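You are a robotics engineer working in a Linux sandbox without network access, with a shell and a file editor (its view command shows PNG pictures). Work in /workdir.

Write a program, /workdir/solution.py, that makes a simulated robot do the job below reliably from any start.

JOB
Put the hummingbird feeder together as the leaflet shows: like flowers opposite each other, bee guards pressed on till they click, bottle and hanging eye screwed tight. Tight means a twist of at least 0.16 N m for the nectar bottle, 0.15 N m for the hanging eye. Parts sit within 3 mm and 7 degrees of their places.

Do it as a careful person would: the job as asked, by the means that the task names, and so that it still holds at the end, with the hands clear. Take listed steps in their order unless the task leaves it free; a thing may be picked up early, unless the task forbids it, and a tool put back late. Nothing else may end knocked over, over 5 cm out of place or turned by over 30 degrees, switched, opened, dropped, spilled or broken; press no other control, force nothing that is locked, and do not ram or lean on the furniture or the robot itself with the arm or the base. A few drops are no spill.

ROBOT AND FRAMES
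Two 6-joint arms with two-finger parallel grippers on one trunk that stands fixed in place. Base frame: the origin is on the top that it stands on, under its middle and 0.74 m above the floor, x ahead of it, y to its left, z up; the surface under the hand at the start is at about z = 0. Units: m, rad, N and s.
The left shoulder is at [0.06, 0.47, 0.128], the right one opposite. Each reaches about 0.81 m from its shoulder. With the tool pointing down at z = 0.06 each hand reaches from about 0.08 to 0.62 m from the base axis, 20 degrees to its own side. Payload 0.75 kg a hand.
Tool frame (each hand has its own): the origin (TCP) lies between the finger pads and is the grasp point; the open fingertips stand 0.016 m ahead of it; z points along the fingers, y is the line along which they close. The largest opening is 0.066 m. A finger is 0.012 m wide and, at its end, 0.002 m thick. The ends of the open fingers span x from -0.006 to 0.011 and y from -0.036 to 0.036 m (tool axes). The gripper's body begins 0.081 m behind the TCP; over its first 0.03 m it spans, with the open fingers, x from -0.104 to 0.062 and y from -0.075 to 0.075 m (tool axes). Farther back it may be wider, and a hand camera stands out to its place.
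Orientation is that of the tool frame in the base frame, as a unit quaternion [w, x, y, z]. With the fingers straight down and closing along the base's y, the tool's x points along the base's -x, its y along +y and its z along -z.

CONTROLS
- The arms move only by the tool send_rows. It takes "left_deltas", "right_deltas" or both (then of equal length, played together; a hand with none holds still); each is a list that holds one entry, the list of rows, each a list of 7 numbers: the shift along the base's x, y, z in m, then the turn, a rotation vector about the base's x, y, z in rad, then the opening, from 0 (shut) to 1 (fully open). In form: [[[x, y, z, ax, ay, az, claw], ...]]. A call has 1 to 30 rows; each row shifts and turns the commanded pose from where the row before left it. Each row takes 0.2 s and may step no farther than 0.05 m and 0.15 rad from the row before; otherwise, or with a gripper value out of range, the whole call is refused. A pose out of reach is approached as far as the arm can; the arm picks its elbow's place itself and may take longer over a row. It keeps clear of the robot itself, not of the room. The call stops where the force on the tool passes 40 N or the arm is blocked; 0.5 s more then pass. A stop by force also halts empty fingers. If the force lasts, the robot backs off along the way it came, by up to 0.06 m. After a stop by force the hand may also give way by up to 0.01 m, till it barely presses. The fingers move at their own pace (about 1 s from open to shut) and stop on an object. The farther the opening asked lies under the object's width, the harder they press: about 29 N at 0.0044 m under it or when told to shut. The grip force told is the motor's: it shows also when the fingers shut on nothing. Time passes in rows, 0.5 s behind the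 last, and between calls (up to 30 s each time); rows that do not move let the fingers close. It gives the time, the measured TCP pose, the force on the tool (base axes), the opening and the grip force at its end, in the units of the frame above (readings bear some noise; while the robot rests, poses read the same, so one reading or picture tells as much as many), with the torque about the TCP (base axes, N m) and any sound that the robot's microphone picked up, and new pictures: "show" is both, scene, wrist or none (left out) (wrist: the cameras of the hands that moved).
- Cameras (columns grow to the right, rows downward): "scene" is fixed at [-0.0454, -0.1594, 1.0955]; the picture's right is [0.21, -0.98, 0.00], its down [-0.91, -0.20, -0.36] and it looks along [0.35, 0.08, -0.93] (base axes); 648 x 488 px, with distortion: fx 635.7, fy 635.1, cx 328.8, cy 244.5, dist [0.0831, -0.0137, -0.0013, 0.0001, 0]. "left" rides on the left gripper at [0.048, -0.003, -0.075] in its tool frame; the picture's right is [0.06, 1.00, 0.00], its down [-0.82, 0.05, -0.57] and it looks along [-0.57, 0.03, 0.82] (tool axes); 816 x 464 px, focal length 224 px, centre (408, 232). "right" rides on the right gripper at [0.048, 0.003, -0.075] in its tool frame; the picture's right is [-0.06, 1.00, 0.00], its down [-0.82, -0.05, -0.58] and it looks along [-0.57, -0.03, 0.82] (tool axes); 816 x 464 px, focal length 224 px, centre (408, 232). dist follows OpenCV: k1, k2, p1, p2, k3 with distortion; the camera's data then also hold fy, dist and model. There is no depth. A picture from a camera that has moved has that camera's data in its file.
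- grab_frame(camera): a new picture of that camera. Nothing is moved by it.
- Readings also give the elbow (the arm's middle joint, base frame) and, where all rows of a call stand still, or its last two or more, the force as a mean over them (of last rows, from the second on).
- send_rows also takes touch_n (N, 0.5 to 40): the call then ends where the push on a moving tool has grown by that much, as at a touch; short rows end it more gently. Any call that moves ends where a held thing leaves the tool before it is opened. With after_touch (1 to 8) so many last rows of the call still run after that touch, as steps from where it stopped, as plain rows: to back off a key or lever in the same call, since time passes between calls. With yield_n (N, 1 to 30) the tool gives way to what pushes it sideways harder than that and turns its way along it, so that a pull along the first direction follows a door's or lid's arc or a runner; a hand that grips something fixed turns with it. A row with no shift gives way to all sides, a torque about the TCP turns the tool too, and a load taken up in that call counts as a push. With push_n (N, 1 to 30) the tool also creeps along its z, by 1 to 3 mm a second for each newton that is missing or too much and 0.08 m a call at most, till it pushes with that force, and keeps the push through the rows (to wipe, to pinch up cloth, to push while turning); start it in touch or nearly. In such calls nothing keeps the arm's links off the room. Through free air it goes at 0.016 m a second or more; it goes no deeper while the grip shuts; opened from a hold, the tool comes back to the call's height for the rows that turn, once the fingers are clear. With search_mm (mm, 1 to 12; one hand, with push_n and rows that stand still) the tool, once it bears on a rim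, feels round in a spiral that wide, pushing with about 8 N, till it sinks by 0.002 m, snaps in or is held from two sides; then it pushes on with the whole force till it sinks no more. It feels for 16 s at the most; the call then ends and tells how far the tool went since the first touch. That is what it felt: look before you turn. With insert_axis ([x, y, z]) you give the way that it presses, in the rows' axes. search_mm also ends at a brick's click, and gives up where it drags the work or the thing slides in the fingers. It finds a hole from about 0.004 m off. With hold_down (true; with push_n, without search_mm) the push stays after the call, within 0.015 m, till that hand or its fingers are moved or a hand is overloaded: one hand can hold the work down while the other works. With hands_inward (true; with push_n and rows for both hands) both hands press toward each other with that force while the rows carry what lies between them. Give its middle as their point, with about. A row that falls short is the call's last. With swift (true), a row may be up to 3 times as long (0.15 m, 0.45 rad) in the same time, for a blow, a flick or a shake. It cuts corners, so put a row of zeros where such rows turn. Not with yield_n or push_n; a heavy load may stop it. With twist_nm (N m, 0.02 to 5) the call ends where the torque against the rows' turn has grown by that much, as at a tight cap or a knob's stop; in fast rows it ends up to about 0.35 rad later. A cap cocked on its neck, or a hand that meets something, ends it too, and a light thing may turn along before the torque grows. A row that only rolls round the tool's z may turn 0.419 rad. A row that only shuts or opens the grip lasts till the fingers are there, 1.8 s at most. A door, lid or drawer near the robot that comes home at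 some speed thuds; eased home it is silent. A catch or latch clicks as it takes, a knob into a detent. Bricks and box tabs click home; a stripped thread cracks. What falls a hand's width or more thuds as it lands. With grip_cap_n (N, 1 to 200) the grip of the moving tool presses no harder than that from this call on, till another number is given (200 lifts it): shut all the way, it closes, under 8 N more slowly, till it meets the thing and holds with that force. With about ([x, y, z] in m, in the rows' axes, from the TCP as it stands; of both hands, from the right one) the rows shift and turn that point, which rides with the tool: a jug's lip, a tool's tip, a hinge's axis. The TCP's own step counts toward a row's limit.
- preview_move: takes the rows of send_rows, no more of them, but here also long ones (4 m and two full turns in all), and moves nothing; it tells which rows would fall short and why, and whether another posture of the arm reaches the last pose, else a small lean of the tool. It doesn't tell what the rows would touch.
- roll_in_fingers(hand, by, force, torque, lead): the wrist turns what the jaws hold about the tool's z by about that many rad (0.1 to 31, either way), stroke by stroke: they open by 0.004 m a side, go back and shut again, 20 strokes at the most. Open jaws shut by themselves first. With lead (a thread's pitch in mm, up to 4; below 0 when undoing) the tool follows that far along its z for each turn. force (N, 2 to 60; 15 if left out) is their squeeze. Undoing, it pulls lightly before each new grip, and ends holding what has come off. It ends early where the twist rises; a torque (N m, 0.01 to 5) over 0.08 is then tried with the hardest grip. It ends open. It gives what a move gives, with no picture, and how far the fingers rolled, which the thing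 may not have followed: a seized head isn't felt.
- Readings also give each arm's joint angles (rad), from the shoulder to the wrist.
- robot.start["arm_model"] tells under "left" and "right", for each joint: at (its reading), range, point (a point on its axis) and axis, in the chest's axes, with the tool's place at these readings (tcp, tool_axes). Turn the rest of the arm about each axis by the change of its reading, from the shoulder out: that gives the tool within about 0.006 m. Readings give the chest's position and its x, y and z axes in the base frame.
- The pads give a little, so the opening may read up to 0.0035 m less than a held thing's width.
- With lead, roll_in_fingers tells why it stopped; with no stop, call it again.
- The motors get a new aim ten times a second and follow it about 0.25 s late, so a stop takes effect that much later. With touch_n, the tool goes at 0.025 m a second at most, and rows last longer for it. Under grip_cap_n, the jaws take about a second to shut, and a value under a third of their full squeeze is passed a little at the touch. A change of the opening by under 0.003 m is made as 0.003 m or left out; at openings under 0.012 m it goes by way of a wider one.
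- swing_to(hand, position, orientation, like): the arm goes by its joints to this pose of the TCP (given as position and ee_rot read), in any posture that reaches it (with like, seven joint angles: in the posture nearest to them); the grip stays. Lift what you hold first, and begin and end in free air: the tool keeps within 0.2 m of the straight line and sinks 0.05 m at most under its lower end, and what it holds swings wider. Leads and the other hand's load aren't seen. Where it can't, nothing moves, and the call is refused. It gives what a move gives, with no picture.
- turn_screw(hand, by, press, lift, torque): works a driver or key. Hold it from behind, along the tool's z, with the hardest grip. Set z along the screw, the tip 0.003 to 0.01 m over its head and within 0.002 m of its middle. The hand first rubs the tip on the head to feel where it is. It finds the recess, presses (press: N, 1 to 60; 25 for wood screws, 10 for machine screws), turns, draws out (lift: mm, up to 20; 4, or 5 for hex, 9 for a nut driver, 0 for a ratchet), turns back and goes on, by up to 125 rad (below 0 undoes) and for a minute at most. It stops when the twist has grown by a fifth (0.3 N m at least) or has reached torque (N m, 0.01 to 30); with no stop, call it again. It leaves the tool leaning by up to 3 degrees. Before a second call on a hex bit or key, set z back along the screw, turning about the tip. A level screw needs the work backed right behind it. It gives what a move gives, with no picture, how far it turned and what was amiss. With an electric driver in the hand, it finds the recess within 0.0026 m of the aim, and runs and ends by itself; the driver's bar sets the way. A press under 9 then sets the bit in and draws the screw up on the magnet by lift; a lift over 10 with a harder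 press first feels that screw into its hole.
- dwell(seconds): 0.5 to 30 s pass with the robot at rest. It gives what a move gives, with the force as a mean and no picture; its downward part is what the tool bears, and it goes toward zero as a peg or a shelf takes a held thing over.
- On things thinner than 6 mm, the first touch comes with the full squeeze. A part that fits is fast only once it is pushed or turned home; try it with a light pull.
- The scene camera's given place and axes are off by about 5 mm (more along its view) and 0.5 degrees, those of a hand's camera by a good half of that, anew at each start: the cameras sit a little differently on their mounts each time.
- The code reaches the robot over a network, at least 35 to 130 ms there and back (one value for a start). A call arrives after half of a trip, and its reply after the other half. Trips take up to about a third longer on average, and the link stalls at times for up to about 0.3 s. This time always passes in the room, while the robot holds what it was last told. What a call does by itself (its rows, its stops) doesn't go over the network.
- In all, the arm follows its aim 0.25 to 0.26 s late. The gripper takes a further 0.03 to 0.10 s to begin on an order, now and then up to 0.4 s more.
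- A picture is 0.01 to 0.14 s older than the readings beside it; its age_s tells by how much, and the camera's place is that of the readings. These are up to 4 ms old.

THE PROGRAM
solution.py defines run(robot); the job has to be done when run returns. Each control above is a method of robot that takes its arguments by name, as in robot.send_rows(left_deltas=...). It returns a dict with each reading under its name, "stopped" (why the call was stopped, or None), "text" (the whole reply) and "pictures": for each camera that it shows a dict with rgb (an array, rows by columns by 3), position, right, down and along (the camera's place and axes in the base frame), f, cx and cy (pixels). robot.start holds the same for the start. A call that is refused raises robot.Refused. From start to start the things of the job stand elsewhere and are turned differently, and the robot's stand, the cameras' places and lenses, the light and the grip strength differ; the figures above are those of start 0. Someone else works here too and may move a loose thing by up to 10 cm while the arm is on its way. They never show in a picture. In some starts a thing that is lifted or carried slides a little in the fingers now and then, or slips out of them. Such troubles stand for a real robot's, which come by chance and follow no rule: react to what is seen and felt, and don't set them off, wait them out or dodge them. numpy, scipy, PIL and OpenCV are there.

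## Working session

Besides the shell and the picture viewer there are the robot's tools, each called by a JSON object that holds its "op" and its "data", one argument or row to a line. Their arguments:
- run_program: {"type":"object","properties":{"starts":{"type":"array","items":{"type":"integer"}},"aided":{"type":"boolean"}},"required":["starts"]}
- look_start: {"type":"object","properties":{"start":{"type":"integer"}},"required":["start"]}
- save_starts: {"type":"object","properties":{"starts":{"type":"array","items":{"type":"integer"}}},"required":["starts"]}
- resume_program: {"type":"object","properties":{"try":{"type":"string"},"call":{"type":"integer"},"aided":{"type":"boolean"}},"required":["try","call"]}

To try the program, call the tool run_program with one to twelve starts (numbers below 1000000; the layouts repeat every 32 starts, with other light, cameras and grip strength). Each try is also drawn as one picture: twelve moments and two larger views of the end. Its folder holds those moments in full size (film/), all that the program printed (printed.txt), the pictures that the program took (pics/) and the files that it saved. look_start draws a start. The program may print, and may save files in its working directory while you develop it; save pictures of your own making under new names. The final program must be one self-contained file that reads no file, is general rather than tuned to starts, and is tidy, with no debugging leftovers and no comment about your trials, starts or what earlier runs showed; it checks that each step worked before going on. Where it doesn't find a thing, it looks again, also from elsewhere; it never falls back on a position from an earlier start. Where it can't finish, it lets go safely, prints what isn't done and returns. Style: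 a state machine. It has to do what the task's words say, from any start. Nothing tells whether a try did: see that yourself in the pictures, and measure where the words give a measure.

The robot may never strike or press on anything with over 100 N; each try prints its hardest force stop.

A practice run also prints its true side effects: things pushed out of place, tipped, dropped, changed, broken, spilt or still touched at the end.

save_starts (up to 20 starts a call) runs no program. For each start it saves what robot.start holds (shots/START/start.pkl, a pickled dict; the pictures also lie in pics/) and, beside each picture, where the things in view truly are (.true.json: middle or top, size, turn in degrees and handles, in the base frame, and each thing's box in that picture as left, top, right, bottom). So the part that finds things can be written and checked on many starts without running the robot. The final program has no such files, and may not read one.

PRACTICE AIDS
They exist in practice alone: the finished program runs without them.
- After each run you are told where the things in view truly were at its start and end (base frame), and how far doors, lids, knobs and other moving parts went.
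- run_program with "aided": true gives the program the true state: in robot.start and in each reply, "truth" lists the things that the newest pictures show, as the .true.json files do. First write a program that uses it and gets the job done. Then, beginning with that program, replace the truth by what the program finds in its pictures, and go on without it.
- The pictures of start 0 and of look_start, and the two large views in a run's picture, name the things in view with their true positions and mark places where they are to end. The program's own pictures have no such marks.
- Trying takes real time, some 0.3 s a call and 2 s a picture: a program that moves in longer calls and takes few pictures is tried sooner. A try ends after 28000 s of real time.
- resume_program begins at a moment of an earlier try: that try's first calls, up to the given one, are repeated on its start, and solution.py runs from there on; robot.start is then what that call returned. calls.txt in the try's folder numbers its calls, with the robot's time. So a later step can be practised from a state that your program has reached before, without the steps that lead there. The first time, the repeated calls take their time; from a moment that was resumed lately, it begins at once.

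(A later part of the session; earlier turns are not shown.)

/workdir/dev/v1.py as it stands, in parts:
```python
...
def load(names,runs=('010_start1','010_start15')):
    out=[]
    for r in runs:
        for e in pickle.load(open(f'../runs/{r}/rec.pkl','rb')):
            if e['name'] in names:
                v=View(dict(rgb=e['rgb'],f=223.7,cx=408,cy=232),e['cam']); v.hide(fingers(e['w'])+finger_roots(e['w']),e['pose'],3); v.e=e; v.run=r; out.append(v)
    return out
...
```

```bash
cd /workdir; cat src/0*.py 2>/dev/null; cat src/10_geometry.py src/20_vision.py
```

```text
import copy
import math

import cv2
import numpy as np
from scipy.optimize import least_squares
from scipy.spatial.transform import Rotation

UP = np.array([0.0, 0.0, 1.0])


# ---------------------------------------------------------------- geometry

def turn(vector):
    return cv2.Rodrigues(np.asarray(vector, float))[0]


def turn_of(matrix):
    return Rotation.from_matrix(matrix).as_rotvec()


def about_y(angle):
    c, s = math.cos(angle), math.sin(angle)
    return np.array([[c, 0.0, s], [0.0, 1.0, 0.0], [-s, 0.0, c]])


def about_z(angle):
    c, s = math.cos(angle), math.sin(angle)
    return np.array([[c, -s, 0.0], [s, c, 0.0], [0.0, 0.0, 1.0]])


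def frame(position=(0, 0, 0), axes=None):
    result = np.eye(4)
    result[:3, 3] = position
    if axes is not None:
        result[:3, :3] = axes
    return result


def inverse(pose):
    return frame(-pose[:3, :3].T @ pose[:3, 3], pose[:3, :3].T)


def carry(pose, points):
    return np.asarray(points) @ pose[:3, :3].T + pose[:3, 3]


def shifted(pose, shift):
    return frame(pose[:3, 3] + shift, pose[:3, :3])


def norm(vector):
    return float(np.linalg.norm(vector))


def unit(vector):
    return np.asarray(vector, float) / max(norm(vector), 1e-12)


def wrap(angle, period=2 * math.pi):
    return (angle + period / 2) % period - period / 2


def heading(vector):
    return math.atan2(vector[1], vector[0])


def angle_between(a, b):
    return math.atan2(norm(np.cross(a, b)), float(np.dot(a, b)))


def bend(a, b):
    """The smallest turn that takes direction a to direction b."""
    return turn(unit(np.cross(a, b)) * angle_between(a, b))


def on_table(x, y, yaw=0.0):
    return frame([x, y, 0.0], about_z(yaw))


def wrap_spin(axes, fold):
    """The turn of these axes, as a vector, for a thing that looks the same fold times a turn."""
    spin = heading(axes[:, 0])
    return turn_of(axes @ about_z(wrap(spin, 2 * math.pi / fold) - spin))


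def hand_axes(yaw, pitch=0.0):
    """Fingers down, camera looking along the heading yaw; pitch points the fingers that way too."""
    return about_z(yaw) @ about_y(math.pi - pitch)


# ------------------------------------------------------------------ vision

WOOD = np.array([190.0, 157.0, 116.0], np.float32)


def ramp(value, low, high):
    return np.clip((value - low) / (high - low), 0.0, 1.0)


def tints(rgb):
    r, g, b = rgb[..., 0], rgb[..., 1], rgb[..., 2]
    return (r - g) / (r + g + 12), (g - b) / (g + b + 12), rgb.max(axis=-1)


def likeness(colour, rgb):
    """How much (0 to 1) white-balanced pixels look like the named colour."""
    warm, sallow, bright = tints(rgb)
    if colour == "red":
        return ramp(warm - 0.5 * np.abs(sallow), 0.13, 0.33)
    if colour == "green":
        return ramp(warm, 0.02, -0.14)
    if colour == "yellow":
        return ramp(sallow - 0.7 * np.abs(warm), 0.17, 0.33)
    if colour == "pink":
        return ramp(warm - 1.5 * sallow, 0.0, 0.2) * ramp(sallow + 0.3 * (0.3 - warm), 0.1, 0.04) * ramp(warm, 0.5, 0.4)
    if colour == "white":
        return ramp(np.abs(warm) + np.abs(sallow), 0.17, 0.08) * ramp(bright, 70, 110)
    if colour == "dark":
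        return ramp(bright, 150, 90)
    if colour == "black":
        return ramp(bright, 115, 75) * ramp(np.abs(warm) + np.abs(sallow), 0.24, 0.12)
    return 1 - ramp(np.abs(warm - 0.09) + np.abs(sallow - 0.15), 0.08, 0.18)


class Shape:
    """A part as its colour, convex solids whose union makes its outline, and rims of dark holes."""

    def __init__(self, colour, solids, holes=()):
        self.colour, self.solids, self.holes = colour, solids, holes


def circle(radius, z, centre=(0.0, 0.0), count=48):
    a = np.linspace(0, 2 * math.pi, count, endpoint=False)
    return np.stack([centre[0] + radius * np.cos(a), centre[1] + radius * np.sin(a), np.full(count, z)], axis=1)


def lathe(profile, centre=(0.0, 0.0), count=48):
    return np.vstack([circle(radius, z, centre, count) for radius, z in profile])


class View:
    """One picture with the camera's pose, white-balanced on the table's wood."""

    def __init__(self, picture, camera):
        self.camera, self.focal = camera, picture["f"]
        self.middle = np.array([picture["cx"], picture["cy"]]) - 0.5
        rgb = np.asarray(picture["rgb"], np.float32)
        self.size = np.array(rgb.shape[1::-1])
        self.rgb = cv2.GaussianBlur(rgb, (0, 0), 0.6) * (WOOD / self.wood_in(rgb))
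        self.hidden = np.zeros(rgb.shape[:2], np.uint8)

    def wood_in(self, rgb):
        v, u = np.mgrid[2:rgb.shape[0]:6, 2:rgb.shape[1]:6]
        pixels, spots = rgb[v, u].reshape(-1, 3), self.on_level(np.stack([u.ravel(), v.ravel()], 1), 0.0)
        warm, sallow, bright = tints(pixels)
        keep = ((np.abs(spots[:, 0] - 0.3) < 0.35) & (np.abs(spots[:, 1]) < 0.55) & (bright > 75)
                & (np.abs(warm - 0.06) < 0.14) & (sallow > -0.06) & (sallow < 0.35))
        return np.median(pixels[keep], axis=0) if keep.sum() > 200 else WOOD

    def project(self, points):
        local = (np.asarray(points) - self.camera[:3, 3]) @ self.camera[:3, :3]
        return self.focal * local[..., :2] / np.maximum(local[..., 2:], 0.004) + self.middle

    def rays(self, pixels):
        flat = (np.asarray(pixels, float) - self.middle) / self.focal
        return np.concatenate([flat, np.ones(flat.shape[:-1] + (1,))], axis=-1) @ self.camera[:3, :3].T

    def on_level(self, pixels, z):
        rays = self.rays(pixels)
        return self.camera[:3, 3] + rays * (z - self.camera[2, 3]) / np.minimum(rays[..., 2:], -1e-6)

    def sample(self, pixels, image=None):
        grid = pixels.astype(np.float32)
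        return cv2.remap(self.rgb if image is None else image, grid[..., 0], grid[..., 1], cv2.INTER_LINEAR,
                         borderMode=cv2.BORDER_REPLICATE)

    def marked(self, mask, pixels):
        """Whether pixels lie in the mask or outside of the picture."""
        whole = np.round(pixels).astype(int)
        inside = np.clip(whole, 0, self.size - 1)
        return (mask[inside[..., 1], inside[..., 0]] > 0) | (whole != inside).any(axis=-1)

    def outline_of(self, solids, pose):
        mask = np.zeros_like(self.hidden)
        for solid in solids:
            hull = cv2.convexHull(np.clip(self.project(carry(pose, solid)), -4000, 4000).astype(np.float32))
            cv2.fillConvexPoly(mask, np.round(hull[:, 0] * 16).astype(np.int32), 1, shift=4)
        return mask

    def hide(self, solids, pose, margin=2):
        self.hidden |= cv2.dilate(self.outline_of(solids, pose), np.ones((2 * margin + 1,) * 2, np.uint8))

    def contour(self, shape, pose):
        """Visible points of the shape's outline and hole rims, their normals in the picture, and which are rims."""
        mask = self.outline_of(shape.solids, pose)
        points, normals, rims = [], [], []
        for solid, is_rim in [(s, False) for s in shape.solids] + [(h, True) for h in shape.holes]:
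            flat = np.clip(self.project(carry(pose, solid)), -4000, 4000)
            corner = cv2.convexHull(flat.astype(np.float32), returnPoints=False)[:, 0]
            after = np.roll(corner, -1)
            sides = flat[after] - flat[corner]
            lengths = np.linalg.norm(sides, axis=1) + 1e-9
            ends = np.cumsum(lengths)
            marks = np.linspace(0, ends[-1], int(np.clip(ends[-1] / 2.5, 10, 200)), endpoint=False)
            side = np.searchsorted(ends, marks, side="right")
            share = (1 - (ends[side] - marks) / lengths[side])[:, None]
            point = solid[corner[side]] * (1 - share) + solid[after[side]] * share
            normal = sides[side][:, ::-1] * [1, -1] / lengths[side, None]
            where = self.project(carry(pose, point))
            normal *= np.sign(np.sum(normal * (where - flat[corner].mean(axis=0)), axis=1))[:, None]
            seen = ~(self.marked(self.hidden, where + 2 * normal) | self.marked(self.hidden, where - 2 * normal))
            if not is_rim:
                seen &= ~self.marked(mask, where + 1.8 * normal)
            points.append(point[seen])
            normals.append(normal[seen])
            rims.append(np.full(seen.sum(), is_rim))
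        return np.vstack(points), np.vstack(normals), np.concatenate(rims)

    def edges(self, colour, where, normals, rims, reach):
        """How far along the normals the picture's edges lie, and whether one was found."""
        span = 5
        steps = np.arange(-2 * reach - span - 2, 2 * reach + span + 3) / 2
        line = where[:, None] + steps[:, None] * normals[:, None]
        rgb = self.sample(line)
        like, light = likeness(colour, rgb), np.log(rgb.max(axis=-1) + 15)
        signal = np.where(rims[:, None], -1.6 * light, like)
        total = np.cumsum(np.pad(signal, ((0, 0), (1, 0))), axis=1)
        k = np.arange(span + 2, len(steps) - span - 2)
        drop = (total[:, k] - total[:, k - span] - total[:, k + span + 1] + total[:, k + 1]) / span
        drop = np.where(rims[:, None], drop * like[:, k + span], drop)
        blocked = self.marked(self.hidden, line)
        drop *= ~(blocked[:, k - span] | blocked[:, k + span])
        best = np.argmax(drop * np.exp(-0.5 * (steps[k] / (1.2 * reach)) ** 2), axis=1)
        rows = np.arange(len(where))
        found, centre = drop[rows, best] > 0.25, k[best]
        window = rgb[rows[:, None], centre[:, None] + np.arange(-span, span + 1)]
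        inner, outer = window[:, :2].mean(axis=1), window[:, -2:].mean(axis=1)
        contrast = np.sum((inner - outer) ** 2, axis=1)
        mix = np.clip(np.einsum("nsc,nc->ns", window - outer[:, None], inner - outer) / (contrast[:, None] + 1), 0, 1)
        return steps[centre] + (mix.sum(axis=1) - span - 0.5) / 2, found & (contrast > 150)


class Fit:
    """A pose with the share of the visible contour that agrees with it, and how much of it was visible."""

    def __init__(self, pose, agreement=0.0, points=0, spread=None):
        self.pose, self.agreement, self.points, self.spread = pose, agreement, points, spread

    def good(self, agreement=0.55, points=16):
        return self.agreement >= agreement and self.points >= points


def fit(view, shape, guess, doubt, reaches=(8, 4, 2, 2), prior=None):
    """Moves a shape onto the picture's edges. doubt: sigmas of its shift and turn, in its own axes, about prior."""
    pose, prior = guess, guess if prior is None else prior
    weight = np.diag(1 / np.square(doubt))
    for reach in reaches:
        points, normals, rims = view.contour(shape, pose)
        if len(points) < 6:
            return Fit(guess)
        where = view.project(carry(pose, points))
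        offsets, found = view.edges(shape.colour, where, normals, rims, reach)
        if found.sum() < 5:
            return Fit(guess, 0.0, len(points))
        target = (where + offsets[:, None] * normals)[found]
        model, normal = points[found], normals[found]
        for scale in (reach, reach / 2, reach / 3):
            now = view.project(carry(pose, model))
            miss = np.sum((target - now) * normal, axis=1)
            moves = [np.broadcast_to(axis, model.shape) for axis in np.eye(3)] + [np.cross(a, model) for a in np.eye(3)]
            slope = np.stack([np.sum((view.project(carry(pose, model + 1e-5 * m)) - now) * normal, axis=1) / 1e-5
                              for m in moves], axis=1)
            trust = 0.5 / (1 + (miss / scale) ** 2) ** 2
            back = inverse(pose) @ prior
            gain = slope.T @ (slope * trust[:, None]) + weight
            change = np.linalg.solve(gain, slope.T @ (trust * miss) + weight @ np.r_[back[:3, 3], turn_of(back[:3, :3])])
            pose = pose @ frame(change[:3], turn(change[3:]))
    miss = np.sum((target - view.project(carry(pose, model))) * normal, axis=1)
    return Fit(pose, float(np.sum(np.abs(miss) < 1.2)) / len(points), len(points), np.linalg.inv(gain))
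```

```bash
cd /workdir; cat src/30_parts.py src/35_room.py src/50_calibration.py
```

```text
# -------------------------------------------------------------------- parts

MM = 0.001
SPOUTS = [np.array([0.052 * math.cos(a), 0.052 * math.sin(a), 0.0]) for a in np.radians([45, 135, 225, 315])]
SPOUT_TOP, COLLAR_TOP = 0.055, 0.047


def turned(*profile, centre=(0.0, 0.0), count=48):
    """A round solid from (radius, height) pairs in millimetres."""
    return lathe(np.array(profile) * MM, centre, count)


BASE = Shape("red",
             [turned((76, 6), (76, 11), count=72), turned((72, 11), (72, 28.5), (68.4, 34), count=72),
              turned((23.5, 34), (23.5, 47))] + [turned((4, 34), (4, 54), (3, 55), centre=s, count=16) for s in SPOUTS],
             [circle(0.019, COLLAR_TOP)] + [circle(0.0016, SPOUT_TOP, s, 12) for s in SPOUTS])


def hoop(profile, count, corners=3):
    """A ring with this cross-section, (radius, height) pairs in millimetres, as convex pieces."""
    return [np.array([[r * math.cos(a), r * math.sin(a), z] for r, z in profile
                      for a in np.linspace(k, k + 1, corners) * 2 * math.pi / count]) * MM for k in range(count)]


def tube(radius, z, thickness):
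    return circle(thickness, 0, (radius, z), 8)[:, :2]


PETALS = circle(0.01155, 0, count=5)
FLOWERS = {colour: Shape(colour, [turned((6.85, 5.7), (6.85, 11.6), centre=p, count=14) for p in PETALS]
                         + [turned((10.5, 5.7), (10.5, 12), count=20)], [circle(0.00485, 0.012, count=16)])
           for colour in ("pink", "white")}
GUARD = Shape("yellow", [turned((7.85, 0), (7.85, 10.9), (4.2, 14.5), count=24)])
MOAT = Shape("green", [turned((23.4, 0), (27.7, 17.2))], [circle(0.0045, 0.011, count=16)])
SPOKE = np.array([[r, y, z] for r in (78, 97) for y in (-2.6, 2.6) for z in (0.8, 4)]) * MM
RING = Shape("green", hoop([(74.3, 0), (74.3, 11.7), (78.2, 11.7), (78.2, 0)], 24) + hoop(tube(97.4, 2.6, 2.5), 24)
             + [SPOKE @ about_z(k * math.pi / 4).T for k in range(8)])
EYE_RING_HEIGHT = 0.0307
EYE = Shape("black", [turned((11.4, -0.2), (11.4, 11.5), (7.5, 17.5), count=24)]
            + [piece[:, [0, 2, 1]] + UP * EYE_RING_HEIGHT for piece in hoop(tube(14, 0, 3.5), 12, 2)])
CAP_TOP, STUD_TOP = 0.122, 0.141
CAP = [turned((23, 119), (23, 122)), turned((3.5, 122), (3.5, 141), count=16)]
BOTTLE = Shape("red", CAP + [turned((22.8, 14.7), (22.8, 17.4))])
GLASS = [turned((18, 0), (18, 18), count=12), turned((21, 18), (21, 28), (29, 48), (29, 112), (24, 119), count=16)]


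def mirrored(points, opening):
    return [(np.array(points) * MM + [0, opening / 2, 0]) * [1, side, 1] for side in (-1, 1)]


def fingers(opening):
    return mirrored([[8.4, -0.1, 15.2], [-1.5, -0.1, 15.2], [8.4, 1.6, 15.2],
                     [19.1, 27, -40], [-21.4, 5.4, -40], [-21.4, 27, -40]], opening)


def finger_roots(opening):
    return mirrored([[27, 17, -40], [27, 300, -40], [-24, 4, -40], [-30, 4, -55], [-200, 4, -60], [-200, 300, -60]], opening)


# ---------------------------------------------------------------- clearance

BODY = np.array([[x, y, z] for z in (-0.081, -0.13) for x, y in
                 [(0.062, -0.03), (0.062, 0), (0.062, 0.03), (-0.104, -0.025), (-0.104, 0.025), (-0.07, -0.03), (-0.07, 0.03)]
                 + [(x, y) for x in (-0.035, 0.0, 0.035) for y in (-0.075, -0.04, 0.04, 0.075)]]
                + [[0.062, y, -0.066] for y in (-0.02, 0.02)] + [[0.0, 0.0, -0.07]])
FINGER = np.array([[x, y, z] for xs, ys, z in [((-2, 8), (2,), 15), ((-7, 11), (8,), 0), ((-12, 14), (15,), -14),
                                              ((-17, 17), (3, 22), -28), ((-22, 25), (5, 22, 40), -40),
                                              ((-30, 25), (5, 42), -62)] for x in xs for y in ys])


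class Room:
    """What the arms keep clear of: the table and upright cylinders (x, y, radius, top)."""

    def __init__(self):
        self.fixed = [(0.0, 0.0, 0.05, 0.06), (-0.02, 0.0, 0.04, 1.0), (0.03, 0.47, 0.12, 0.05), (0.03, -0.47, 0.12, 0.05),
                      (0.06, 0.47, 0.075, 0.2), (0.06, -0.47, 0.075, 0.2)]
        self.things = {}

    def gap(self, points, without=()):
        """The least distance of the points from anything but the named things."""
        x, y, radius, top = np.array(self.fixed + [c for name, thing in self.things.items() if name not in without
                                                   for c in thing]).T
        aside, above = np.hypot(points[:, :1] - x, points[:, 1:2] - y) - radius, points[:, 2:] - top
        apart = np.hypot(np.maximum(aside, 0), np.maximum(above, 0)) + np.minimum(np.maximum(aside, above), 0)
        return float(apart.min() if "table" in without else min(apart.min(), points[:, 2].min()))


# -------------------------------------------------------------- calibration

class Calibration:
    """Finds an arm's joint zeros and its camera's seat from pictures of the base and of the fingers."""

    DOUBT = np.array([0.04] * 6 + [0.003] * 3 + [0.006] * 3)

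    def __init__(self, arm):
        self.arm, self.seat = arm, arm.seat
        self.sightings, self.pictures, self.tips = [], [], None
        self.errors = np.zeros(12)

    def add(self, view, found):
        weight = np.linalg.cholesky(np.linalg.inv(found.spread + np.diag([0.0003 ** 2] * 3 + [0.003 ** 2] * 3))).T
        self.sightings.append((self.arm.joints, inverse(view.camera) @ found.pose, weight))
        self.pictures.append(view.rgb)
        self.last_view = view

    def measure_fingers(self):
        """The fingers stay put in all pictures while the table behind them changes."""
        view = copy.copy(self.last_view)
        view.rgb, view.camera = np.mean(self.pictures, axis=0), self.seat
        view.hidden = np.zeros_like(view.hidden)
        view.hide(finger_roots(self.arm.width), np.eye(4), 8)
        found = fit(view, Shape("dark", fingers(self.arm.width)), np.eye(4), [0.003] * 3 + [1e-5] * 3, (14, 10, 6, 4, 2, 2))
        if found.good(0.5):
            self.tips = -found.pose[:3, 3], np.linalg.cholesky(np.linalg.inv(found.spread[:3, :3] + np.eye(3) * 0.0005 ** 2)).T

    def seat_with(self, errors):
        return frame(self.seat[:3, 3] + errors[6:9], turn(errors[9:12]) @ self.seat[:3, :3])

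    def seen_at(self, errors, sighting):
        return self.arm.forward(sighting[0] + errors[:6]) @ self.seat_with(errors) @ sighting[1]

    def attempt(self, groups):
        """The best errors if the base stood still during each group of sightings, their misfit, and its last place."""
        def misses(x):
            result = [x[:12] / self.DOUBT]
            if self.tips:
                result.append(self.tips[1] @ (x[6:9] + np.cross(x[9:12], [0, 0, 0.008] - self.seat[:3, 3]) - self.tips[0]))
            for group, place in zip(groups, x[12:].reshape(-1, 3)):
                for sighting in group:
                    off = inverse(on_table(*place)) @ self.seen_at(x, sighting)
                    result.append(sighting[2] @ np.r_[off[:3, 3], wrap_spin(off[:3, :3], 4)])
            return np.concatenate(result)

        firsts = [self.seen_at(self.errors, group[0]) for group in groups]
        start = np.concatenate([self.errors] + [[*pose[:2, 3], heading(pose[:3, 0])] for pose in firsts])
        best = least_squares(misses, start, x_scale=np.r_[self.DOUBT, [0.01] * 3 * len(groups)], loss="soft_l1", f_scale=3)
        return best.x[:12], 2 * best.cost / len(best.fun), on_table(*best.x[-3:])

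    def solve(self):
        """Updates the arm; gives the misfit (about 1 if all agrees) and where the base stands."""
        seen = self.sightings
        best = self.attempt([seen])
        if best[1] > 3 and len(seen) > 1:
            best = min([best] + [self.attempt([seen[:k], seen[k:]]) for k in range(1, len(seen))], key=lambda a: a[1])
        self.errors = best[0]
        self.arm.zero, self.arm.seat = self.errors[:6], self.seat_with(self.errors)
        return best[1:]
```

```bash
cd /workdir; cat src/40_arm.py
```

```text
# -------------------------------------------------------------------- arms

UPPER_ARM, UPPER_BEND = math.hypot(0.05955, 0.3), math.atan2(0.05955, 0.3)
FOREARM, WRIST_TO_TCP = 0.3, 0.1997
FULL_OPENING = 0.066
WRIST = np.vstack([circle(0.04, z, count=6) for z in (-0.17, -0.23)])


class Trouble(Exception):
    """A step did not come out as it should."""


class Arm:
    """One arm: kinematics, the commanded joints, and moves that allow for the joints' friction."""

    def __init__(self, link, room, side):
        self.link, self.room, self.side = link, room, side
        self.load = np.zeros((0, 3))
        model = link.reply["arm_model"][side]
        self.sense = math.copysign(1.0, model["axis"][0][2])
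        self.shoulder = np.array(model["point"][1]) + link.reply["chest position"]
        self.limits = np.delete(np.array(model["range"]), 2, axis=0) + [0.11, -0.11]
        self.home = np.array([0.28, math.copysign(0.38, self.shoulder[1]), 0.25])
        self.zero = np.zeros(6)
        picture = link.reply["pictures"][side]
        axes = Rotation.from_matrix(np.array([picture["right"], picture["down"], picture["along"]]).T).as_matrix()
        self.seat = inverse(self.read_pose) @ frame(picture["position"], axes)
        self.aim, self.adrift = self.joints, True
        self.opening = FULL_OPENING
        self.lead = np.array([[-3, -29, -16, -4, -14, -4], [3, 11, 2, 4, -2, 4]]) / 1000

    def reading(self, name):
        return np.array(self.link.reply[f"{self.side}_{name}"])

    @property
    def read_pose(self):
        w, x, y, z = self.reading("ee_rot")
        return frame(self.reading("position"), Rotation.from_quat([x, y, z, w]).as_matrix())

    @property
    def joints(self):
        rough = np.delete(self.reading("joint angles"), 2)
        fine = self.backward(self.read_pose, rough)
        return fine if fine is not None and np.abs(fine - rough).max() < 0.02 else rough

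    @property
    def pose(self):
        return self.pose_at(self.joints)

    @property
    def width(self):
        return float(self.reading("gripper_width"))

    def pose_at(self, q):
        return self.forward(q + self.zero)

    def joints_for(self, pose):
        q = self.backward(pose)
        return None if q is None else q - self.zero

    def forward(self, q):
        upper, fore = q[1] + UPPER_BEND, q[1] + q[2]
        waist = about_z(self.sense * q[0])
        wrist = self.shoulder + waist @ [UPPER_ARM * math.sin(upper) + FOREARM * math.sin(fore), 0,
                                         UPPER_ARM * math.cos(upper) + FOREARM * math.cos(fore)]
        axes = waist @ about_y(fore) @ about_z(self.sense * q[3]) @ about_y(q[4]) @ about_z(self.sense * q[5])
        return frame(wrist + WRIST_TO_TCP * axes[:, 2], axes)

    def backward(self, pose, near=None):
        """The joints for a pose, limits aside; the wrist is bent the way that it is in near."""
        wrist = pose[:3, 3] - WRIST_TO_TCP * pose[:3, 2] - self.shoulder
        span = norm(wrist)
        if not 0.05 < span < UPPER_ARM + FOREARM - 0.001:
            return None
        waist, slope = heading(wrist), math.atan2(norm(wrist[:2]), wrist[2])
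        upper = slope - math.acos((UPPER_ARM ** 2 + span ** 2 - FOREARM ** 2) / (2 * UPPER_ARM * span))
        fore = slope + math.acos((FOREARM ** 2 + span ** 2 - UPPER_ARM ** 2) / (2 * FOREARM * span))
        rest = (about_z(waist) @ about_y(fore)).T @ pose[:3, :3]
        way = -1 if near is not None and near[4] < 0 else 1
        return np.array([self.sense * waist, upper - UPPER_BEND, fore - upper + UPPER_BEND,
                         self.sense * math.atan2(way * rest[1, 2], way * rest[0, 2]),
                         way * math.acos(min(1.0, max(-1.0, rest[2, 2]))),
                         self.sense * math.atan2(way * rest[2, 1], -way * rest[2, 0])])

    def ease(self, pose):
        """How far (rad) a pose is from the joints' ends and from a straight elbow or wrist."""
        q = self.joints_for(pose)
        return -1.0 if q is None else self.ease_of(q)

    def ease_of(self, q):
        return min((q - self.limits[:, 0]).min(), (self.limits[:, 1] - q).min(),
                   q[2] - 0.4, q[4] - 0.2, 2.85 - q[2])

    def solve(self, pose):
        q = self.joints_for(pose)
        if q is None or (q < self.limits[:, 0]).any() or (q > self.limits[:, 1]).any():
            raise Trouble(f"the {self.side} arm cannot reach {pose[:3, 3].round(3)}")
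        return q

    def row(self, start, end):
        a, b = self.forward(start), self.forward(end)
        return [*map(float, b[:3, 3] - a[:3, 3]), *map(float, turn_of(b[:3, :3] @ a[:3, :3].T)),
                self.opening / FULL_OPENING]

    def send(self, aims, free=True, **options):
        """Plays the commanded joints in order; gives why it stopped, or None."""
        for first in range(0, len(aims), 30):
            part, before = aims[first:first + 30], self.joints
            rows = [self.row(a, b) for a, b in zip([self.aim] + part, part)]
            reply = self.link.call("send_rows", **{f"{self.side}_deltas": [rows]}, **options)
            stopped = reply["stopped"] or ("out of reach" if "out of reach" in reply["text"] else None)
            if stopped or "push_n" in options:
                self.aim, self.adrift = self.joints, True
                return stopped
            self.aim = part[-1]
        if free and len(part) > 1:
            last = part[-1] - part[-2]
            for j in np.flatnonzero((np.abs(last) > 0.0015) & (np.abs(self.joints - before) > 0.008) | (np.abs(last) > 0.02)):
                self.learn_lead(j, last[j], 0.6)
        return None

    def learn_lead(self, joint, way, gain):
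        """Notes how far the command runs ahead of a joint that has just moved this way."""
        miss = np.clip(self.aim[joint] - self.joints[joint] - self.lead[int(way > 0), joint], -0.02, 0.02)
        self.lead[int(way > 0), joint] += gain * miss
        self.lead[int(way <= 0), joint] += 0.4 * gain * miss

    def led(self, goal, way):
        return goal + np.where(way > 0, self.lead[1], self.lead[0])

    def anchor(self):
        """After a stop the commanded pose is unknown; a swing to where the hand is makes it known again."""
        if self.adrift:
            aim = self.joints + self.lead.mean(axis=0)
            pose = self.forward(aim)
            x, y, z, w = Rotation.from_matrix(pose[:3, :3]).as_quat()
            self.link.call("swing_to", hand=self.side, position=pose[:3, 3].tolist(), orientation=[float(v) for v in (w, x, y, z)],
                           like=np.insert(aim, 2, 0.0).tolist())
            self.aim, self.adrift = aim, False

    def steps(self, start, end, step):
        for count in range(1, 200):
            path = [start + (end - start) * k / count for k in range(count + 1)]
            rows = [self.row(a, b) for a, b in zip(path, path[1:])]
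            if (np.abs(end - start).max() / count < 0.14
                    and all(norm(r[:3]) <= step and norm(r[3:6]) <= 0.14 for r in rows)):
                return path[1:]

    def outline(self, pose, opening=None):
        """Points on the hand, its wrist and its load."""
        pads = np.vstack(mirrored(FINGER, self.opening if opening is None else opening))
        return carry(pose, np.vstack([BODY, pads, WRIST, self.load]))

    def route(self, goal):
        """Joint waypoints to the goal that keep clear of things, as direct as may be."""
        start = self.joints

        def gap(q):
            return self.room.gap(self.outline(self.pose_at(q)))

        def lifted(q, height, homeward):
            pose = self.pose_at(q)
            result = self.joints_for(shifted(pose, UP * height + homeward * unit((self.home - pose[:3, 3]) * [1, 1, 0])))
            if result is None or self.ease_of(result) < 0:
                result = q - [0, 2 * height, 0, 0, 0, 0]
            return result

        ends, best = (gap(start), gap(goal)), (-1.0, [goal])
        for detour in [None, (0.03, 0), (0.06, 0), (0.1, 0), (0.04, 0.06), (0.15, 0), (0.08, 0.12), (0.22, 0), (0.16, 0.16)]:
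            for vias in [[start], [goal], [start, goal]] if detour else [[]]:
                path = [start] + [lifted(via, *detour) for via in vias] + [goal]
                samples = np.vstack([np.linspace(a, b, 3 + int(np.abs(b - a).max() / 0.08)) for a, b in zip(path, path[1:])])
                slack = min(gap(q) - min(0.03, *(end - 0.002 + 0.05 * norm(q - at) for end, at in zip(ends, (start, goal))))
                            for q in samples)
                if slack >= 0:
                    return path[1:]
                best = max(best, (slack, path[1:]), key=lambda option: option[0])
        if best[0] < -0.02:
            raise Trouble(f"the {self.side} arm has no free way")
        return best[1]

    def through(self, waypoints, step=0.04):
        aims = [self.aim]
        for q in waypoints:
            aims += self.steps(aims[-1], q, step)
        return aims[1:]

    def must(self, aims, **options):
        stopped = self.send(aims, **options)
        if stopped:
            raise Trouble(f"the {self.side} arm was stopped: {stopped}")

    def travel(self, pose):
        """Goes through free air to the pose."""
        self.anchor()
        *vias, goal = self.route(self.solve(pose))
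        self.must(self.through(vias + [self.led(goal, goal - (vias[-1] if vias else self.joints))]))

    def line(self, pose, step):
        """The commanded joints for a straight way from here to the pose."""
        start, now = self.pose, self.joints
        shift, twist = pose[:3, 3] - start[:3, 3], turn_of(pose[:3, :3] @ start[:3, :3].T)
        count = 1 + int(max(norm(shift) / step, norm(twist) / 0.1))
        path = [now] + [self.solve(frame(start[:3, 3] + shift * k / count, turn(twist * k / count) @ start[:3, :3]))
                        for k in range(1, count + 1)]
        moving = np.ptp(path, axis=0) > 0.002
        aims = [np.where(moving, self.led(now, path[1] - now), self.aim)]
        return self.through(aims + [np.where(moving, self.led(b, b - a), self.aim) for a, b in zip(path, path[1:])])

    def glide(self, pose, step=0.006):
        self.must(self.line(pose, step))

    def settle(self, pose, within=0.0007, tries=6, back=UP * 0.012):
        """Backs off and comes up to the pose again, each joint from the same side, till it lands there."""
        goal = self.solve(pose)
        run = goal - self.solve(shifted(pose, back))
        way = np.where(run < -0.001, -1.0, 1.0)
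        run = way * np.maximum(np.abs(run), 0.012)
        for attempt in range(tries):
            aims = self.through([self.led(goal - run, -way)] * 2 + [self.led(goal - run * k / 5, way) for k in range(5, -1, -1)])
            self.must(aims, free=False)
            for j in range(6):
                self.learn_lead(j, way[j], 0.5 if attempt else 0.9)
            miss = self.pose[:3, 3] - pose[:3, 3]
            along = miss @ unit(back)
            if norm(miss - along * unit(back)) < within and abs(along) < 0.002:
                break

    def grip(self, opening, force=None):
        self.opening = min(max(opening, 0.0), FULL_OPENING)
        self.must([self.aim], **({"grip_cap_n": force} if force else {}))

    def look(self):
        view = View(self.link.call("grab_frame", camera=self.side)["pictures"][self.side], self.pose @ self.seat)
        view.hide(fingers(self.width) + finger_roots(self.width), self.pose, 3)
        return view


class Link:
    """Keeps the robot's newest readings."""

    def __init__(self, robot):
        self.robot, self.reply = robot, dict(robot.start)

    def call(self, name, **arguments):
        try:
            reply = getattr(self.robot, name)(**arguments)
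        except self.robot.Refused as refusal:
            raise Trouble(f"{name} was refused: {refusal}") from refusal
        self.reply.update(reply)
        return reply
```

```bash
cd /workdir; cat dev/aid.py dev/e9.py dev/build.sh
```

```text
import pickle
np.set_printoptions(precision=4, suppress=True, linewidth=200)
LOG=open('log.txt','w')
def log(*a): print(*a,file=LOG); LOG.flush()
def truth(link,n): return [o for o in link.reply['truth'] if o['name']==n]
def park(a): return frame([0.25,-a.sense*0.42,0.25],hand_axes(0))
def up(a,h=0.03):
    P=shifted(a.pose,[0,0,h]); return P if a.ease(P)>0 else a.pose
def clear_of_room(P,low=0.1):
    pts=carry(P,[[x,y,z] for x in (-.11,.065) for y in(-.08,.08) for z in (-.08,-.13)]+[[0,0,-.22],[0,0,.016]])
    return pts[:,0].max()<0.53 and np.linalg.norm(pts[:,:2]-[-.02,0],axis=1).min()>0.09 and pts[:,2].min()>low
def calibrate(link,a,B):
    c=Calibration(a); rng=np.random.default_rng(1); C=[]; b=B[:3,3]; az=heading(b-a.shoulder)
    while len(C)<60:
        yaw=az+rng.uniform(-2.8,2.8); R=turn([*rng.uniform(-.6,.6,2),0])@hand_axes(yaw)
        P=frame(b+[0,0,0.04]-R[:,2]*rng.uniform(0.09,0.13)+about_z(yaw)@[rng.uniform(0.02,0.05),0,0],R)
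        if a.ease(P)>.15 and a.room.gap(a.outline(P))>.04: C.append(P)
    Q=np.array([a.joints_for(P) for P in C])*[1,2,2,1.5,1.5,.5]; sel=[int(np.argmin(abs(Q[:,5])))]
    while len(sel)<8: sel.append(int(np.argmax(np.min(np.linalg.norm(Q[:,None]-Q[sel],axis=2),axis=1))))
    sel.sort(key=lambda i:Q[i,5])
    for i in sel:
        a.travel(C[i]); v=a.look(); f=fit(v,BASE,B,[.02,.02,.02,.05,.05,.05],(25,16,10,6,4,3,2))
        if f.good():
            c.add(v,f); m,B=c.solve()
        log(round(f.agreement,2),round(m,2),B[:2,3])
    log('before fingers',(c.errors*1000).round(1)); c.measure_fingers(); m,B=c.solve(); log(a.side,c.tips and c.tips[0]*1000,m,(c.errors*1000).round(1),B[:2,3])
    a.travel(park(a)); return B
def begin(robot,sides=('left','right')):
    link=Link(robot); room=Room(); A={s:Arm(link,room,s) for s in ('left','right')}; furnish(room,robot.start['truth'])
    for a in A.values(): a.travel(park(a))
    o=[o for o in robot.start['truth'] if o['name']=='feeder base'][0]; B=on_table(*o['centre'][:2],math.radians(o['yaw']))
    for s in sides: A[s].B=calibrate(link,A[s],B)
    return link,A
TXT=open('texts.txt','w'); _call=Link.call; NCALL=[0]
def call(self,name,**k):
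    r=_call(self,name,**k); NCALL[0]+=1
    print(f'#{NCALL[0]}',name,{a:(b if 'deltas' not in a else len(b[0])) for a,b in k.items()},r['text'][:1500] if name!='grab_frame' else '',file=TXT); TXT.flush(); return r
Link.call=call
_send=Arm.send
def send(self,aims,**o):
    s=_send(self,aims,**o)
    if s and not o: log('STOP',NCALL[0],s,np.array(aims))
    return s
Arm.send=send

def furnish(room,T):
    room.things={}
    for i,o in enumerate(T):
        c=np.array(o['centre']); d=np.array([math.cos(math.radians(o['yaw'])),math.sin(math.radians(o['yaw']))]); n=o['name']
        if n=='leaflet':
            room.things[n]=[(*(c[:2]+d*s+np.array([-d[1],d[0]])*t),.035,h) for s in np.linspace(-.19,.19,14) for t,h in ((-.062,.06),(-.04,.12),(-.02,.18),(0,.27))]
        elif n=='nectar bottle' and o['tilt']>45: room.things[n]=[(*(c[:2]+d*s),.033,.059) for s in (-.04,0,.04)]
        else: room.things[n+('' if sum(p['name']==n for p in T)==1 else str(i))]=[(*c[:2],o['size'][0]/2,o['foot_top_z'][1])]
REC=[]
def send(self,aims,free=True,**o):
    s=_send(self,aims,free,**o); REC.append(dict(n=NCALL[0],side=self.side,aim=self.aim,q=self.joints,f=self.reading('wrist_force'),m=self.reading('ft_torque'),adrift=self.adrift,free=free,pose=self.read_pose))
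    if s: log('STOP',NCALL[0],s)
    return s
Arm.send=send
def mm(v): return (np.asarray(v)*1000).round(1)
def tr(link,name,near=None):
    O=truth(link,name)
    if not O: return None
    o=O[0] if near is None else min(O,key=lambda o:norm(np.array(o['centre'][:2])-near[:2]))
    return o
def show(view,items,name):
    im=cv2.resize(np.clip(view.rgb,0,255).astype(np.uint8)[:,:,::-1],None,fx=2,fy=2,interpolation=cv2.INTER_CUBIC)
    for shape,pose in items:
        P,n,r=view.contour(shape,pose)
        for w in view.project(carry(pose,P)): cv2.circle(im,tuple(np.round((w+.5)*16-4).astype(int)),6,(255,255,0),-1,cv2.LINE_AA,3)
    cv2.imwrite(f'o{NCALL[0]:03d}_{name}.jpg',im[:640,300:1332])

def best_pose(a,poses,without,opening):
    def score(P):
        e=min(a.ease(P),a.ease(shifted(P,UP*.04)))
        return -9 if e<0.02 else min(e,.5)+20*min(a.room.gap(a.outline(P,opening),without),.012)
    return max(poses,key=score)
def run(robot):
    link,A=begin(robot,('right',)); a=A['right']; B=a.B; room=a.room; T=robot.start['truth']
    del room.things['feeder base']; room.things['base']=[(*B[:2,3],.076,.034),(*B[:2,3],.0235,.047)]+[(*carry(B,s)[:2],.004,.055) for s in SPOUTS]
    placed=[]; done=[]
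    def job(i,shape,k,width,tipz,fold,seat,press):
        nonlocal B
        o=T[i]; key=o['name']+str(i); F=on_table(*o['centre'][:2],math.radians(o['yaw']))
        a.opening=width+.016
        for it in range(4):
            G=best_pose(a,[F@frame(UP*(tipz+.0155),hand_axes(math.pi/2+j*math.pi/fold))@frame([-.003,0,0]) for j in range(2*fold)],(key,'table'),a.opening); g=inverse(F)@G
            a.travel(shifted(G,UP*(.07 if it==0 else .025))); v=a.look(); f=fit(v,shape,F,[.01,.01,.001,.005,.005,.2],(16,10,6,4,3,2)); show(v,[(shape,f.pose)],'find')
            log('see',o['name'],f.agreement,mm(f.pose[:3,3]),'moved',mm(f.pose[:3,3]-F[:3,3]))
            if not f.good():
                t=tr(link,o['name'],F[:3,3]); F=on_table(*t['centre'][:2],math.radians(t['yaw'])); continue
            d=norm(f.pose[:2,3]-F[:2,3]); F=on_table(*f.pose[:2,3],heading(f.pose[:3,0]))
            if it and d<.003: break
        G=F@g; a.glide(G); log('grasp miss',mm(a.pose[:3,3]-G[:3,3]))
        if abs(a.pose[2,3]-G[2,3])>.002: a.settle(G,.002,3,UP*.008); log('grasp miss',mm(a.pose[:3,3]-G[:3,3]))
        a.grip(0,40 if press else 15); log('width',a.width,a.reading('grip_force'),link.reply['text'].count('click')); H=inverse(a.pose)@F; H[1,3]=0; del room.things[key]
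        a.glide(shifted(a.pose,UP*.03),.01); v=a.look(); f=fit(v,shape,a.pose@H,[.002,.002,.001,.03,.03,.1],(8,4,3,2)); show(v,[(shape,f.pose)],'held'); log('held',f.agreement,mm(H[:3,3]),mm((inverse(a.pose)@f.pose)[:3,3]),f.pose[:3,2]); H=inverse(a.pose)@f.pose
        a.load=carry(H,np.vstack(shape.solids)[::4]*[1,1,0])
        spin=lambda S,yaw: frame(S,about_z(yaw))@inverse(H0)
        H0=frame(H[:3,3],inverse(g)[:3,:3]); S=carry(B,SPOUTS[k]); inward=heading(B[:3,3]-S)
        yaws=[y for y in np.radians(np.arange(0,360,15))]; yaw=min([y for y in yaws if a.ease(spin(S+UP*.08,y))>.05],key=lambda y:abs(wrap(heading(spin(S,y)[:3,0])-inward)))
        a.travel(spin(S+UP*.075,yaw))
        for it in range(2):
            v=a.look(); f=fit(v,shape,a.pose@H,[.002,.002,.001,.03,.03,.1],(6,4,3,2)); H=inverse(a.pose)@f.pose; H0[:3,3]=H[:3,3]; v.hide(shape.solids,f.pose)
            for sh,p in placed: v.hide(sh.solids,B@p,4)
            fb=fit(v,BASE,B,[.003,.003,.001,.005,.005,.02],(8,4,3,2)); show(v,[(shape,f.pose),(BASE,fb.pose)],'over'); log('over',f.agreement,mm(H[:3,3]),'base',fb.agreement,fb.points,mm(fb.pose[:3,3]-B[:3,3]),'spout',mm(carry(fb.pose,SPOUTS[k]+UP*.055)-carry(B,SPOUTS[k]+UP*.055)))
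            B=fb.pose; S=carry(B,SPOUTS[k]+UP*.055); P=spin(S+UP*.004,yaw)
            if it==0 or norm((a.pose-P)[:2,3])>.0007: n=NCALL[0]; a.settle(P); log('settled',NCALL[0]-n,mm(a.pose[:3,3]-P[:3,3]))
        if press:
          for off in [(x,0) for x in (0,1,-1,2,-2)]+[(0,y) for y in (1,-1,2,-2)]+[(0,0)]:
            d=spin(S,yaw)[:3,:3]@[*off,0]*MM; d[2]=0; P=spin(S+d+UP*.003,yaw); a.settle(P,.0005); m0=P[:3,:3].T@(a.pose[:3,3]-spin(S,yaw)[:3,3]); f0=a.reading('wrist_force')
            P=spin(S+d-UP*.005,yaw); r=a.send(a.line(P,.002),free=False); m1=P[:3,:3].T@(a.pose[:3,3]-spin(S,yaw)[:3,3]); f1=a.reading('wrist_force')
            v=a.look(); fi=fit(v,shape,a.pose@H,[.002,.002,.002,.1,.1,.1],(6,4,3,2)); show(v,[(shape,fi.pose)],'in'); t=tr(link,o['name'],S)
            log(off,'hover',mm(m0),f0,'down',mm(m1),f1,'H',mm((inverse(a.pose)@fi.pose)[:3,3]),t['foot_top_z'],t['tilt'])
            if off==(0,0) and len(done): break
            done.append(1); a.glide(spin(S+UP*.006,yaw))
            v=a.look(); f=fit(v,shape,a.pose@H,[.002,.002,.001,.03,.03,.1],(6,4,3,2)); H=inverse(a.pose)@f.pose; H0[:3,3]=H[:3,3]; v.hide(shape.solids,f.pose)
            for sh,p in placed: v.hide(sh.solids,B@p,4)
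            fb=fit(v,BASE,B,[.003,.003,.001,.005,.005,.02],(8,4,3,2)); log('     H',mm(H[:3,3]),'spout',mm(carry(fb.pose,SPOUTS[k]+UP*.055)-S)); B=fb.pose; S=carry(B,SPOUTS[k]+UP*.055)
          P=spin(S-UP*.007,yaw)
        else: P=spin(S+UP*(seat-.055),yaw)
        r=a.send(a.line(P,.003),free=False); log('down',r,mm(a.pose[:3,3]-P[:3,3]),a.reading('wrist_force'))
        a.grip(a.width+.008); a.load=np.zeros((0,3)); placed.append((shape,frame(SPOUTS[k]+UP*seat))); room.things[key]=[(*S[:2],width/2,seat+.013)]
        a.glide(shifted(a.pose,UP*.04),.01); v=a.look(); show(v,[],'after'); log('truth',tr(link,o['name'],S),tr(link,'feeder base'))
        if press:
            a.grip(0); P=frame(S+UP*(.0075+.0152+.004),P[:3,:3])@frame([-.0034,0,0]); a.settle(P); q0=a.joints; a0=a.aim.copy(); p0=a.pose[:3,3]
            for n in range(1,12):
                r=a.send(a.through([a0+np.array([0,.008,.004,0,0,0])*n],.004),free=False); t=tr(link,o['name'],S)
                log('press',n,r,mm(a.pose[:3,3]-p0),'defl',mm(a.aim-a.joints),a.reading('wrist_force'),a.reading('ft_torque'),[l for l in link.reply['text'].split('\n') if not l.startswith(('left','right_','right j','chest','t:'))],t['foot_top_z'])
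                if r or a.reading('wrist_force')[2]>31: break
            a.send(a.through([a0]),free=False); a.opening=.04; a.glide(shifted(a.pose,UP*.03)); v=a.look(); show(v,[],'after'); log('truth',tr(link,o['name'],S),tr(link,'feeder base'))
    ix=lambda n:sorted([i for i,o in enumerate(T) if o['name']==n],key=lambda i:abs(norm(np.array(T[i]['centre'])-a.shoulder)-.35))
    order=sorted(range(4),key=lambda k:norm(carry(B,SPOUTS[k])-a.shoulder))
    try:
        job(ix('white flower')[0],FLOWERS['white'],order[0],.035,.003,5,.034,())
        job(ix('bee guard')[0],GUARD,order[0],.016,.0015,12,.046,(5,10,15,20,25,30))
    finally: pickle.dump(REC,open('rec.pkl','wb'))
#!/bin/bash
cd /workdir; cat src/[0-5]*.py dev/aid.py dev/$1.py > solution.py; python3 -c "import ast;ast.parse(open('solution.py').read())"
```

View /workdir/start0/pics/000_scene.png

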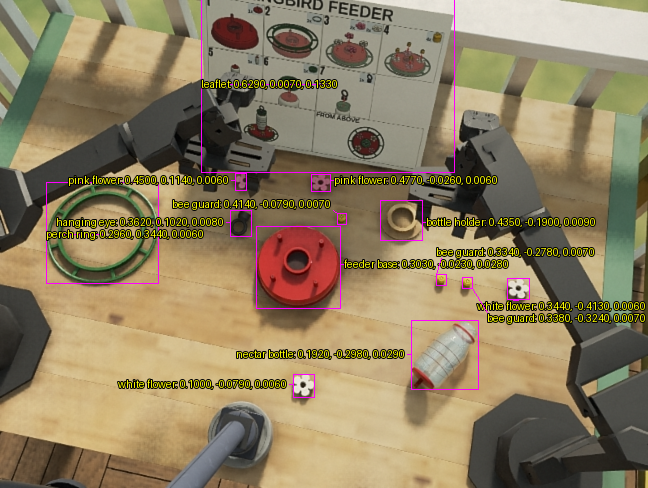

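```bash
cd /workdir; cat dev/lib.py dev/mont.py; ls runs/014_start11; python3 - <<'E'
import json
print(json.dumps(json.load(open('shots/0/pics/000_scene.true.json')))[:3500])
E
ls shots/0 shots/0/pics
```

```text
import glob,pickle,json,sys
sys.path.insert(0,'/workdir/dev')
from mont import mont
for _f in sorted(glob.glob('/workdir/src/[0-8]*.py')): exec(compile(open(_f).read(),_f,'exec'))
np.set_printoptions(precision=4, suppress=True, linewidth=200)
from scipy.optimize import least_squares
def campose(p): return frame(p['position'],Rotation.from_matrix(np.array([p['right'],p['down'],p['along']]).T).as_matrix())
def toolpose(r,h):
    w,x,y,z=r[h+'_ee_rot']; return frame(r[h+'_position'],Rotation.from_quat([x,y,z,w]).as_matrix())
def draw(view,items,scale=2,pad=25,box=None):
    im=cv2.resize(np.clip(view.rgb,0,255).astype(np.uint8)[:,:,::-1],None,fx=scale,fy=scale,interpolation=cv2.INTER_CUBIC); U=[]
    for shape,pose in items:
        P,n,r=view.contour(shape,pose); u=view.project(carry(pose,P)); U.append(u)
        for w in u: cv2.circle(im,tuple(np.round((w+.5)*scale*8-4).astype(int)),5,(255,255,0),-1,cv2.LINE_AA,3)
    U=np.vstack(U)
    if box is None:
        if not len(U): return im[:50,:50]
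        box=np.r_[np.maximum(U.min(0)-pad,0),U.max(0)+pad]
    b=(np.array(box)*scale).astype(int); return im[b[1]:b[3],b[0]:b[2]]
def sq(im,n=380):
    s=n/max(im.shape[:2]); return cv2.resize(im,None,fx=s,fy=s,interpolation=cv2.INTER_AREA if s<1 else cv2.INTER_CUBIC)
def refine_shape(make,s0,free,views,poses,doubt,reaches=(4,3,2,2),sig=3.0):
    """views with poses; optimise shape params (mm). Correspondences by nearest model vertex pairs."""
    s=dict(s0)
    for reach in reaches:
        sh=make(s); H=np.zeros((len(free),)*2); g=np.zeros(len(free))
        for i,v in enumerate(views):
            f=fit(v,sh,poses[i],doubt,(reach,2)); poses[i]=f.pose
            if not f.good(0.4): continue
            P,n,r=v.contour(sh,f.pose); u=v.project(carry(f.pose,P)); o,ok=v.edges(sh.colour,u,n,r,reach)
            P,n,u,o=P[ok],n[ok],u[ok],o[ok]
            allv=np.vstack(list(sh.solids)+list(sh.holes)); k=np.argmin(((P[:,None]-allv[None])**2).sum(-1),1)
            J=[]
            for nm in free:
                s2=make(dict(s,**{nm:s[nm]+0.01})); d=(np.vstack(list(s2.solids)+list(s2.holes))-allv)[k]
                J.append(np.sum((v.project(carry(f.pose,P+d))-u)*n,1)/0.01)
            mv=[np.broadcast_to(a,P.shape) for a in np.eye(3)]+[np.cross(a,P) for a in np.eye(3)]
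            Jp=np.stack([np.sum((v.project(carry(f.pose,P+1e-5*m))-u)*n,1)/1e-5 for m in mv],1); J=np.stack(J,1)
            w=1/(1+(o/(reach/2))**2)**2
            A=np.linalg.inv(Jp.T@(Jp*w[:,None])+np.diag(1/np.square(doubt))); Bm=J.T@(Jp*w[:,None])
            H+=J.T@(J*w[:,None])-Bm@A@Bm.T; g+=J.T@(w*o)-Bm@A@(Jp.T@(w*o))
        d=np.linalg.solve(H+np.eye(len(free))/sig**2,g+np.array([s0[n]-s[n] for n in free])/sig**2)
        for nm,x in zip(free,d): s[nm]+=x
    sd=np.sqrt(np.diag(np.linalg.inv(H+np.eye(len(free))/sig**2)))
    print({n:'%.2f+-%.2f'%(s[n],e) for n,e in zip(free,sd)})
    return s
import cv2,numpy as np,sys
def mont(files,out='/workdir/tmp/a.png',cols=2,crop=None,scale=1.0,flip=False):
    ims=[]
    for f in files:
        im=cv2.imread(f) if isinstance(f,str) else f
        if crop: im=im[crop[1]:crop[3],crop[0]:crop[2]]
        if flip: im=im[::-1,::-1]
        im=cv2.resize(im,None,fx=scale,fy=scale,interpolation=cv2.INTER_CUBIC if scale>1 else cv2.INTER_AREA).copy()
        if isinstance(f,str): cv2.putText(im,f.split('/')[-1][:-4],(4,16),0,0.55,(255,255,0),1)
        ims.append(im)
    H=max(i.shape[0] for i in ims); W=max(i.shape[1] for i in ims)
    ims=[np.pad(i,((0,H-i.shape[0]),(0,W-i.shape[1]),(0,0))) for i in ims]
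    while len(ims)%cols: ims.append(np.zeros_like(ims[0]))
    cv2.imwrite(out,np.vstack([np.hstack(ims[i:i+cols]) for i in range(0,len(ims),cols)]))
calls.txt
film
film.png
log.txt
o023_find.jpg
o025_find.jpg
o029_held.jpg
o032_over.jpg
o035_over.jpg
o039_after.jpg
o042_find.jpg
o044_find.jpg
o047_find.jpg
o049_find.jpg
o053_held.jpg
o055_over.jpg
o058_over.jpg
o061_in.jpg
o066_in.jpg
o072_in.jpg
o077_in.jpg
o082_in.jpg
o088_in.jpg
o093_in.jpg
o099_in.jpg
o104_in.jpg
o109_in.jpg
o113_after.jpg
o125_after.jpg
pics
printed.txt
rec.pkl
solution.py
texts.txt
{"time_s": 0.0, "things": [{"name": "feeder base", "centre": [0.303, -0.023, 0.028], "size": [0.152, 0.152, 0.055], "yaw": 95.0, "tilt": 0, "foot_top_z": [0.0, 0.055], "box": [256, 226, 340, 308]}, {"name": "perch ring", "centre": [0.296, 0.344, 0.006], "size": [0.2, 0.2, 0.012], "yaw": -104.0, "tilt": 0, "foot_top_z": [0.0, 0.012], "box": [46, 182, 158, 283]}, {"name": "white flower", "centre": [0.1, -0.079, 0.006], "size": [0.035, 0.036, 0.012], "yaw": -7.0, "tilt": 0, "foot_top_z": [0.0, 0.012], "box": [293, 374, 314, 397]}, {"name": "pink flower", "centre": [0.45, 0.114, 0.006], "size": [0.035, 0.036, 0.012], "yaw": -123.0, "tilt": 0, "foot_top_z": [0.0, 0.012], "box": [235, 173, 246, 190]}, {"name": "white flower", "centre": [0.344, -0.413, 0.006], "size": [0.035, 0.036, 0.012], "yaw": 137.0, "tilt": 0, "foot_top_z": [0.0, 0.012], "box": [507, 278, 529, 299]}, {"name": "pink flower", "centre": [0.477, -0.026, 0.006], "size": [0.035, 0.036, 0.012], "yaw": 4.0, "tilt": 0, "foot_top_z": [0.0, 0.012], "box": [311, 174, 330, 191]}, {"name": "ant moat", "centre": [0.531, -0.397, 0.009], "size": [0.056, 0.056, 0.017], "yaw": -66.0, "tilt": 0, "foot_top_z": [0.0, 0.017]}, {"name": "bee guard", "centre": [0.414, -0.079, 0.007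], "size": [0.016, 0.016, 0.014], "yaw": 69.0, "tilt": 0, "foot_top_z": [0.0, 0.015], "box": [337, 213, 346, 224]}, {"name": "bee guard", "centre": [0.495, -0.284, 0.007], "size": [0.016, 0.016, 0.014], "yaw": 37.0, "tilt": 0, "foot_top_z": [0.0, 0.015]}, {"name": "bee guard", "centre": [0.334, -0.278, 0.007], "size": [0.016, 0.016, 0.014], "yaw": 136.0, "tilt": 0, "foot_top_z": [0.0, 0.015], "box": [436, 274, 446, 285]}, {"name": "bee guard", "centre": [0.338, -0.324, 0.007], "size": [0.016, 0.016, 0.014], "yaw": -41.0, "tilt": 0, "foot_top_z": [0.0, 0.015], "box": [462, 277, 472, 288]}, {"name": "nectar bottle", "centre": [0.192, -0.298, 0.029], "size": [0.058, 0.058, 0.141], "yaw": 150.0, "tilt": 91, "foot_top_z": [-0.001, 0.059], "box": [411, 320, 478, 389]}, {"name": "hanging eye", "centre": [0.362, 0.102, 0.008], "size": [0.036, 0.023, 0.048], "yaw": -105.0, "tilt": 104, "foot_top_z": [-0.009, 0.025], "box": [230, 210, 251, 236]}, {"name": "bottle holder", "centre": [0.435, -0.19, 0.009], "size": [0.08, 0.08, 0.017], "yaw": -90.0, "tilt": 0, "foot_top_z": [0.0, 0.017], "box": [380, 200, 422, 240]}, {"name": "leaflet", "centre": [0.629, 0.007, 0.133], "size": [0.42, 0.193, 0.265], "yaw": -89.0, "tilt": 0, "foot_top_z": [0.0, 0.265], "box": [201, -3, 454, 172]}]}
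shots/0:
pics
start.pkl

shots/0/pics:
000_left.json
000_left.png
000_left.true.json
000_right.json
000_right.png
000_right.true.json
000_scene.json
000_scene.png
000_scene.true.json
```

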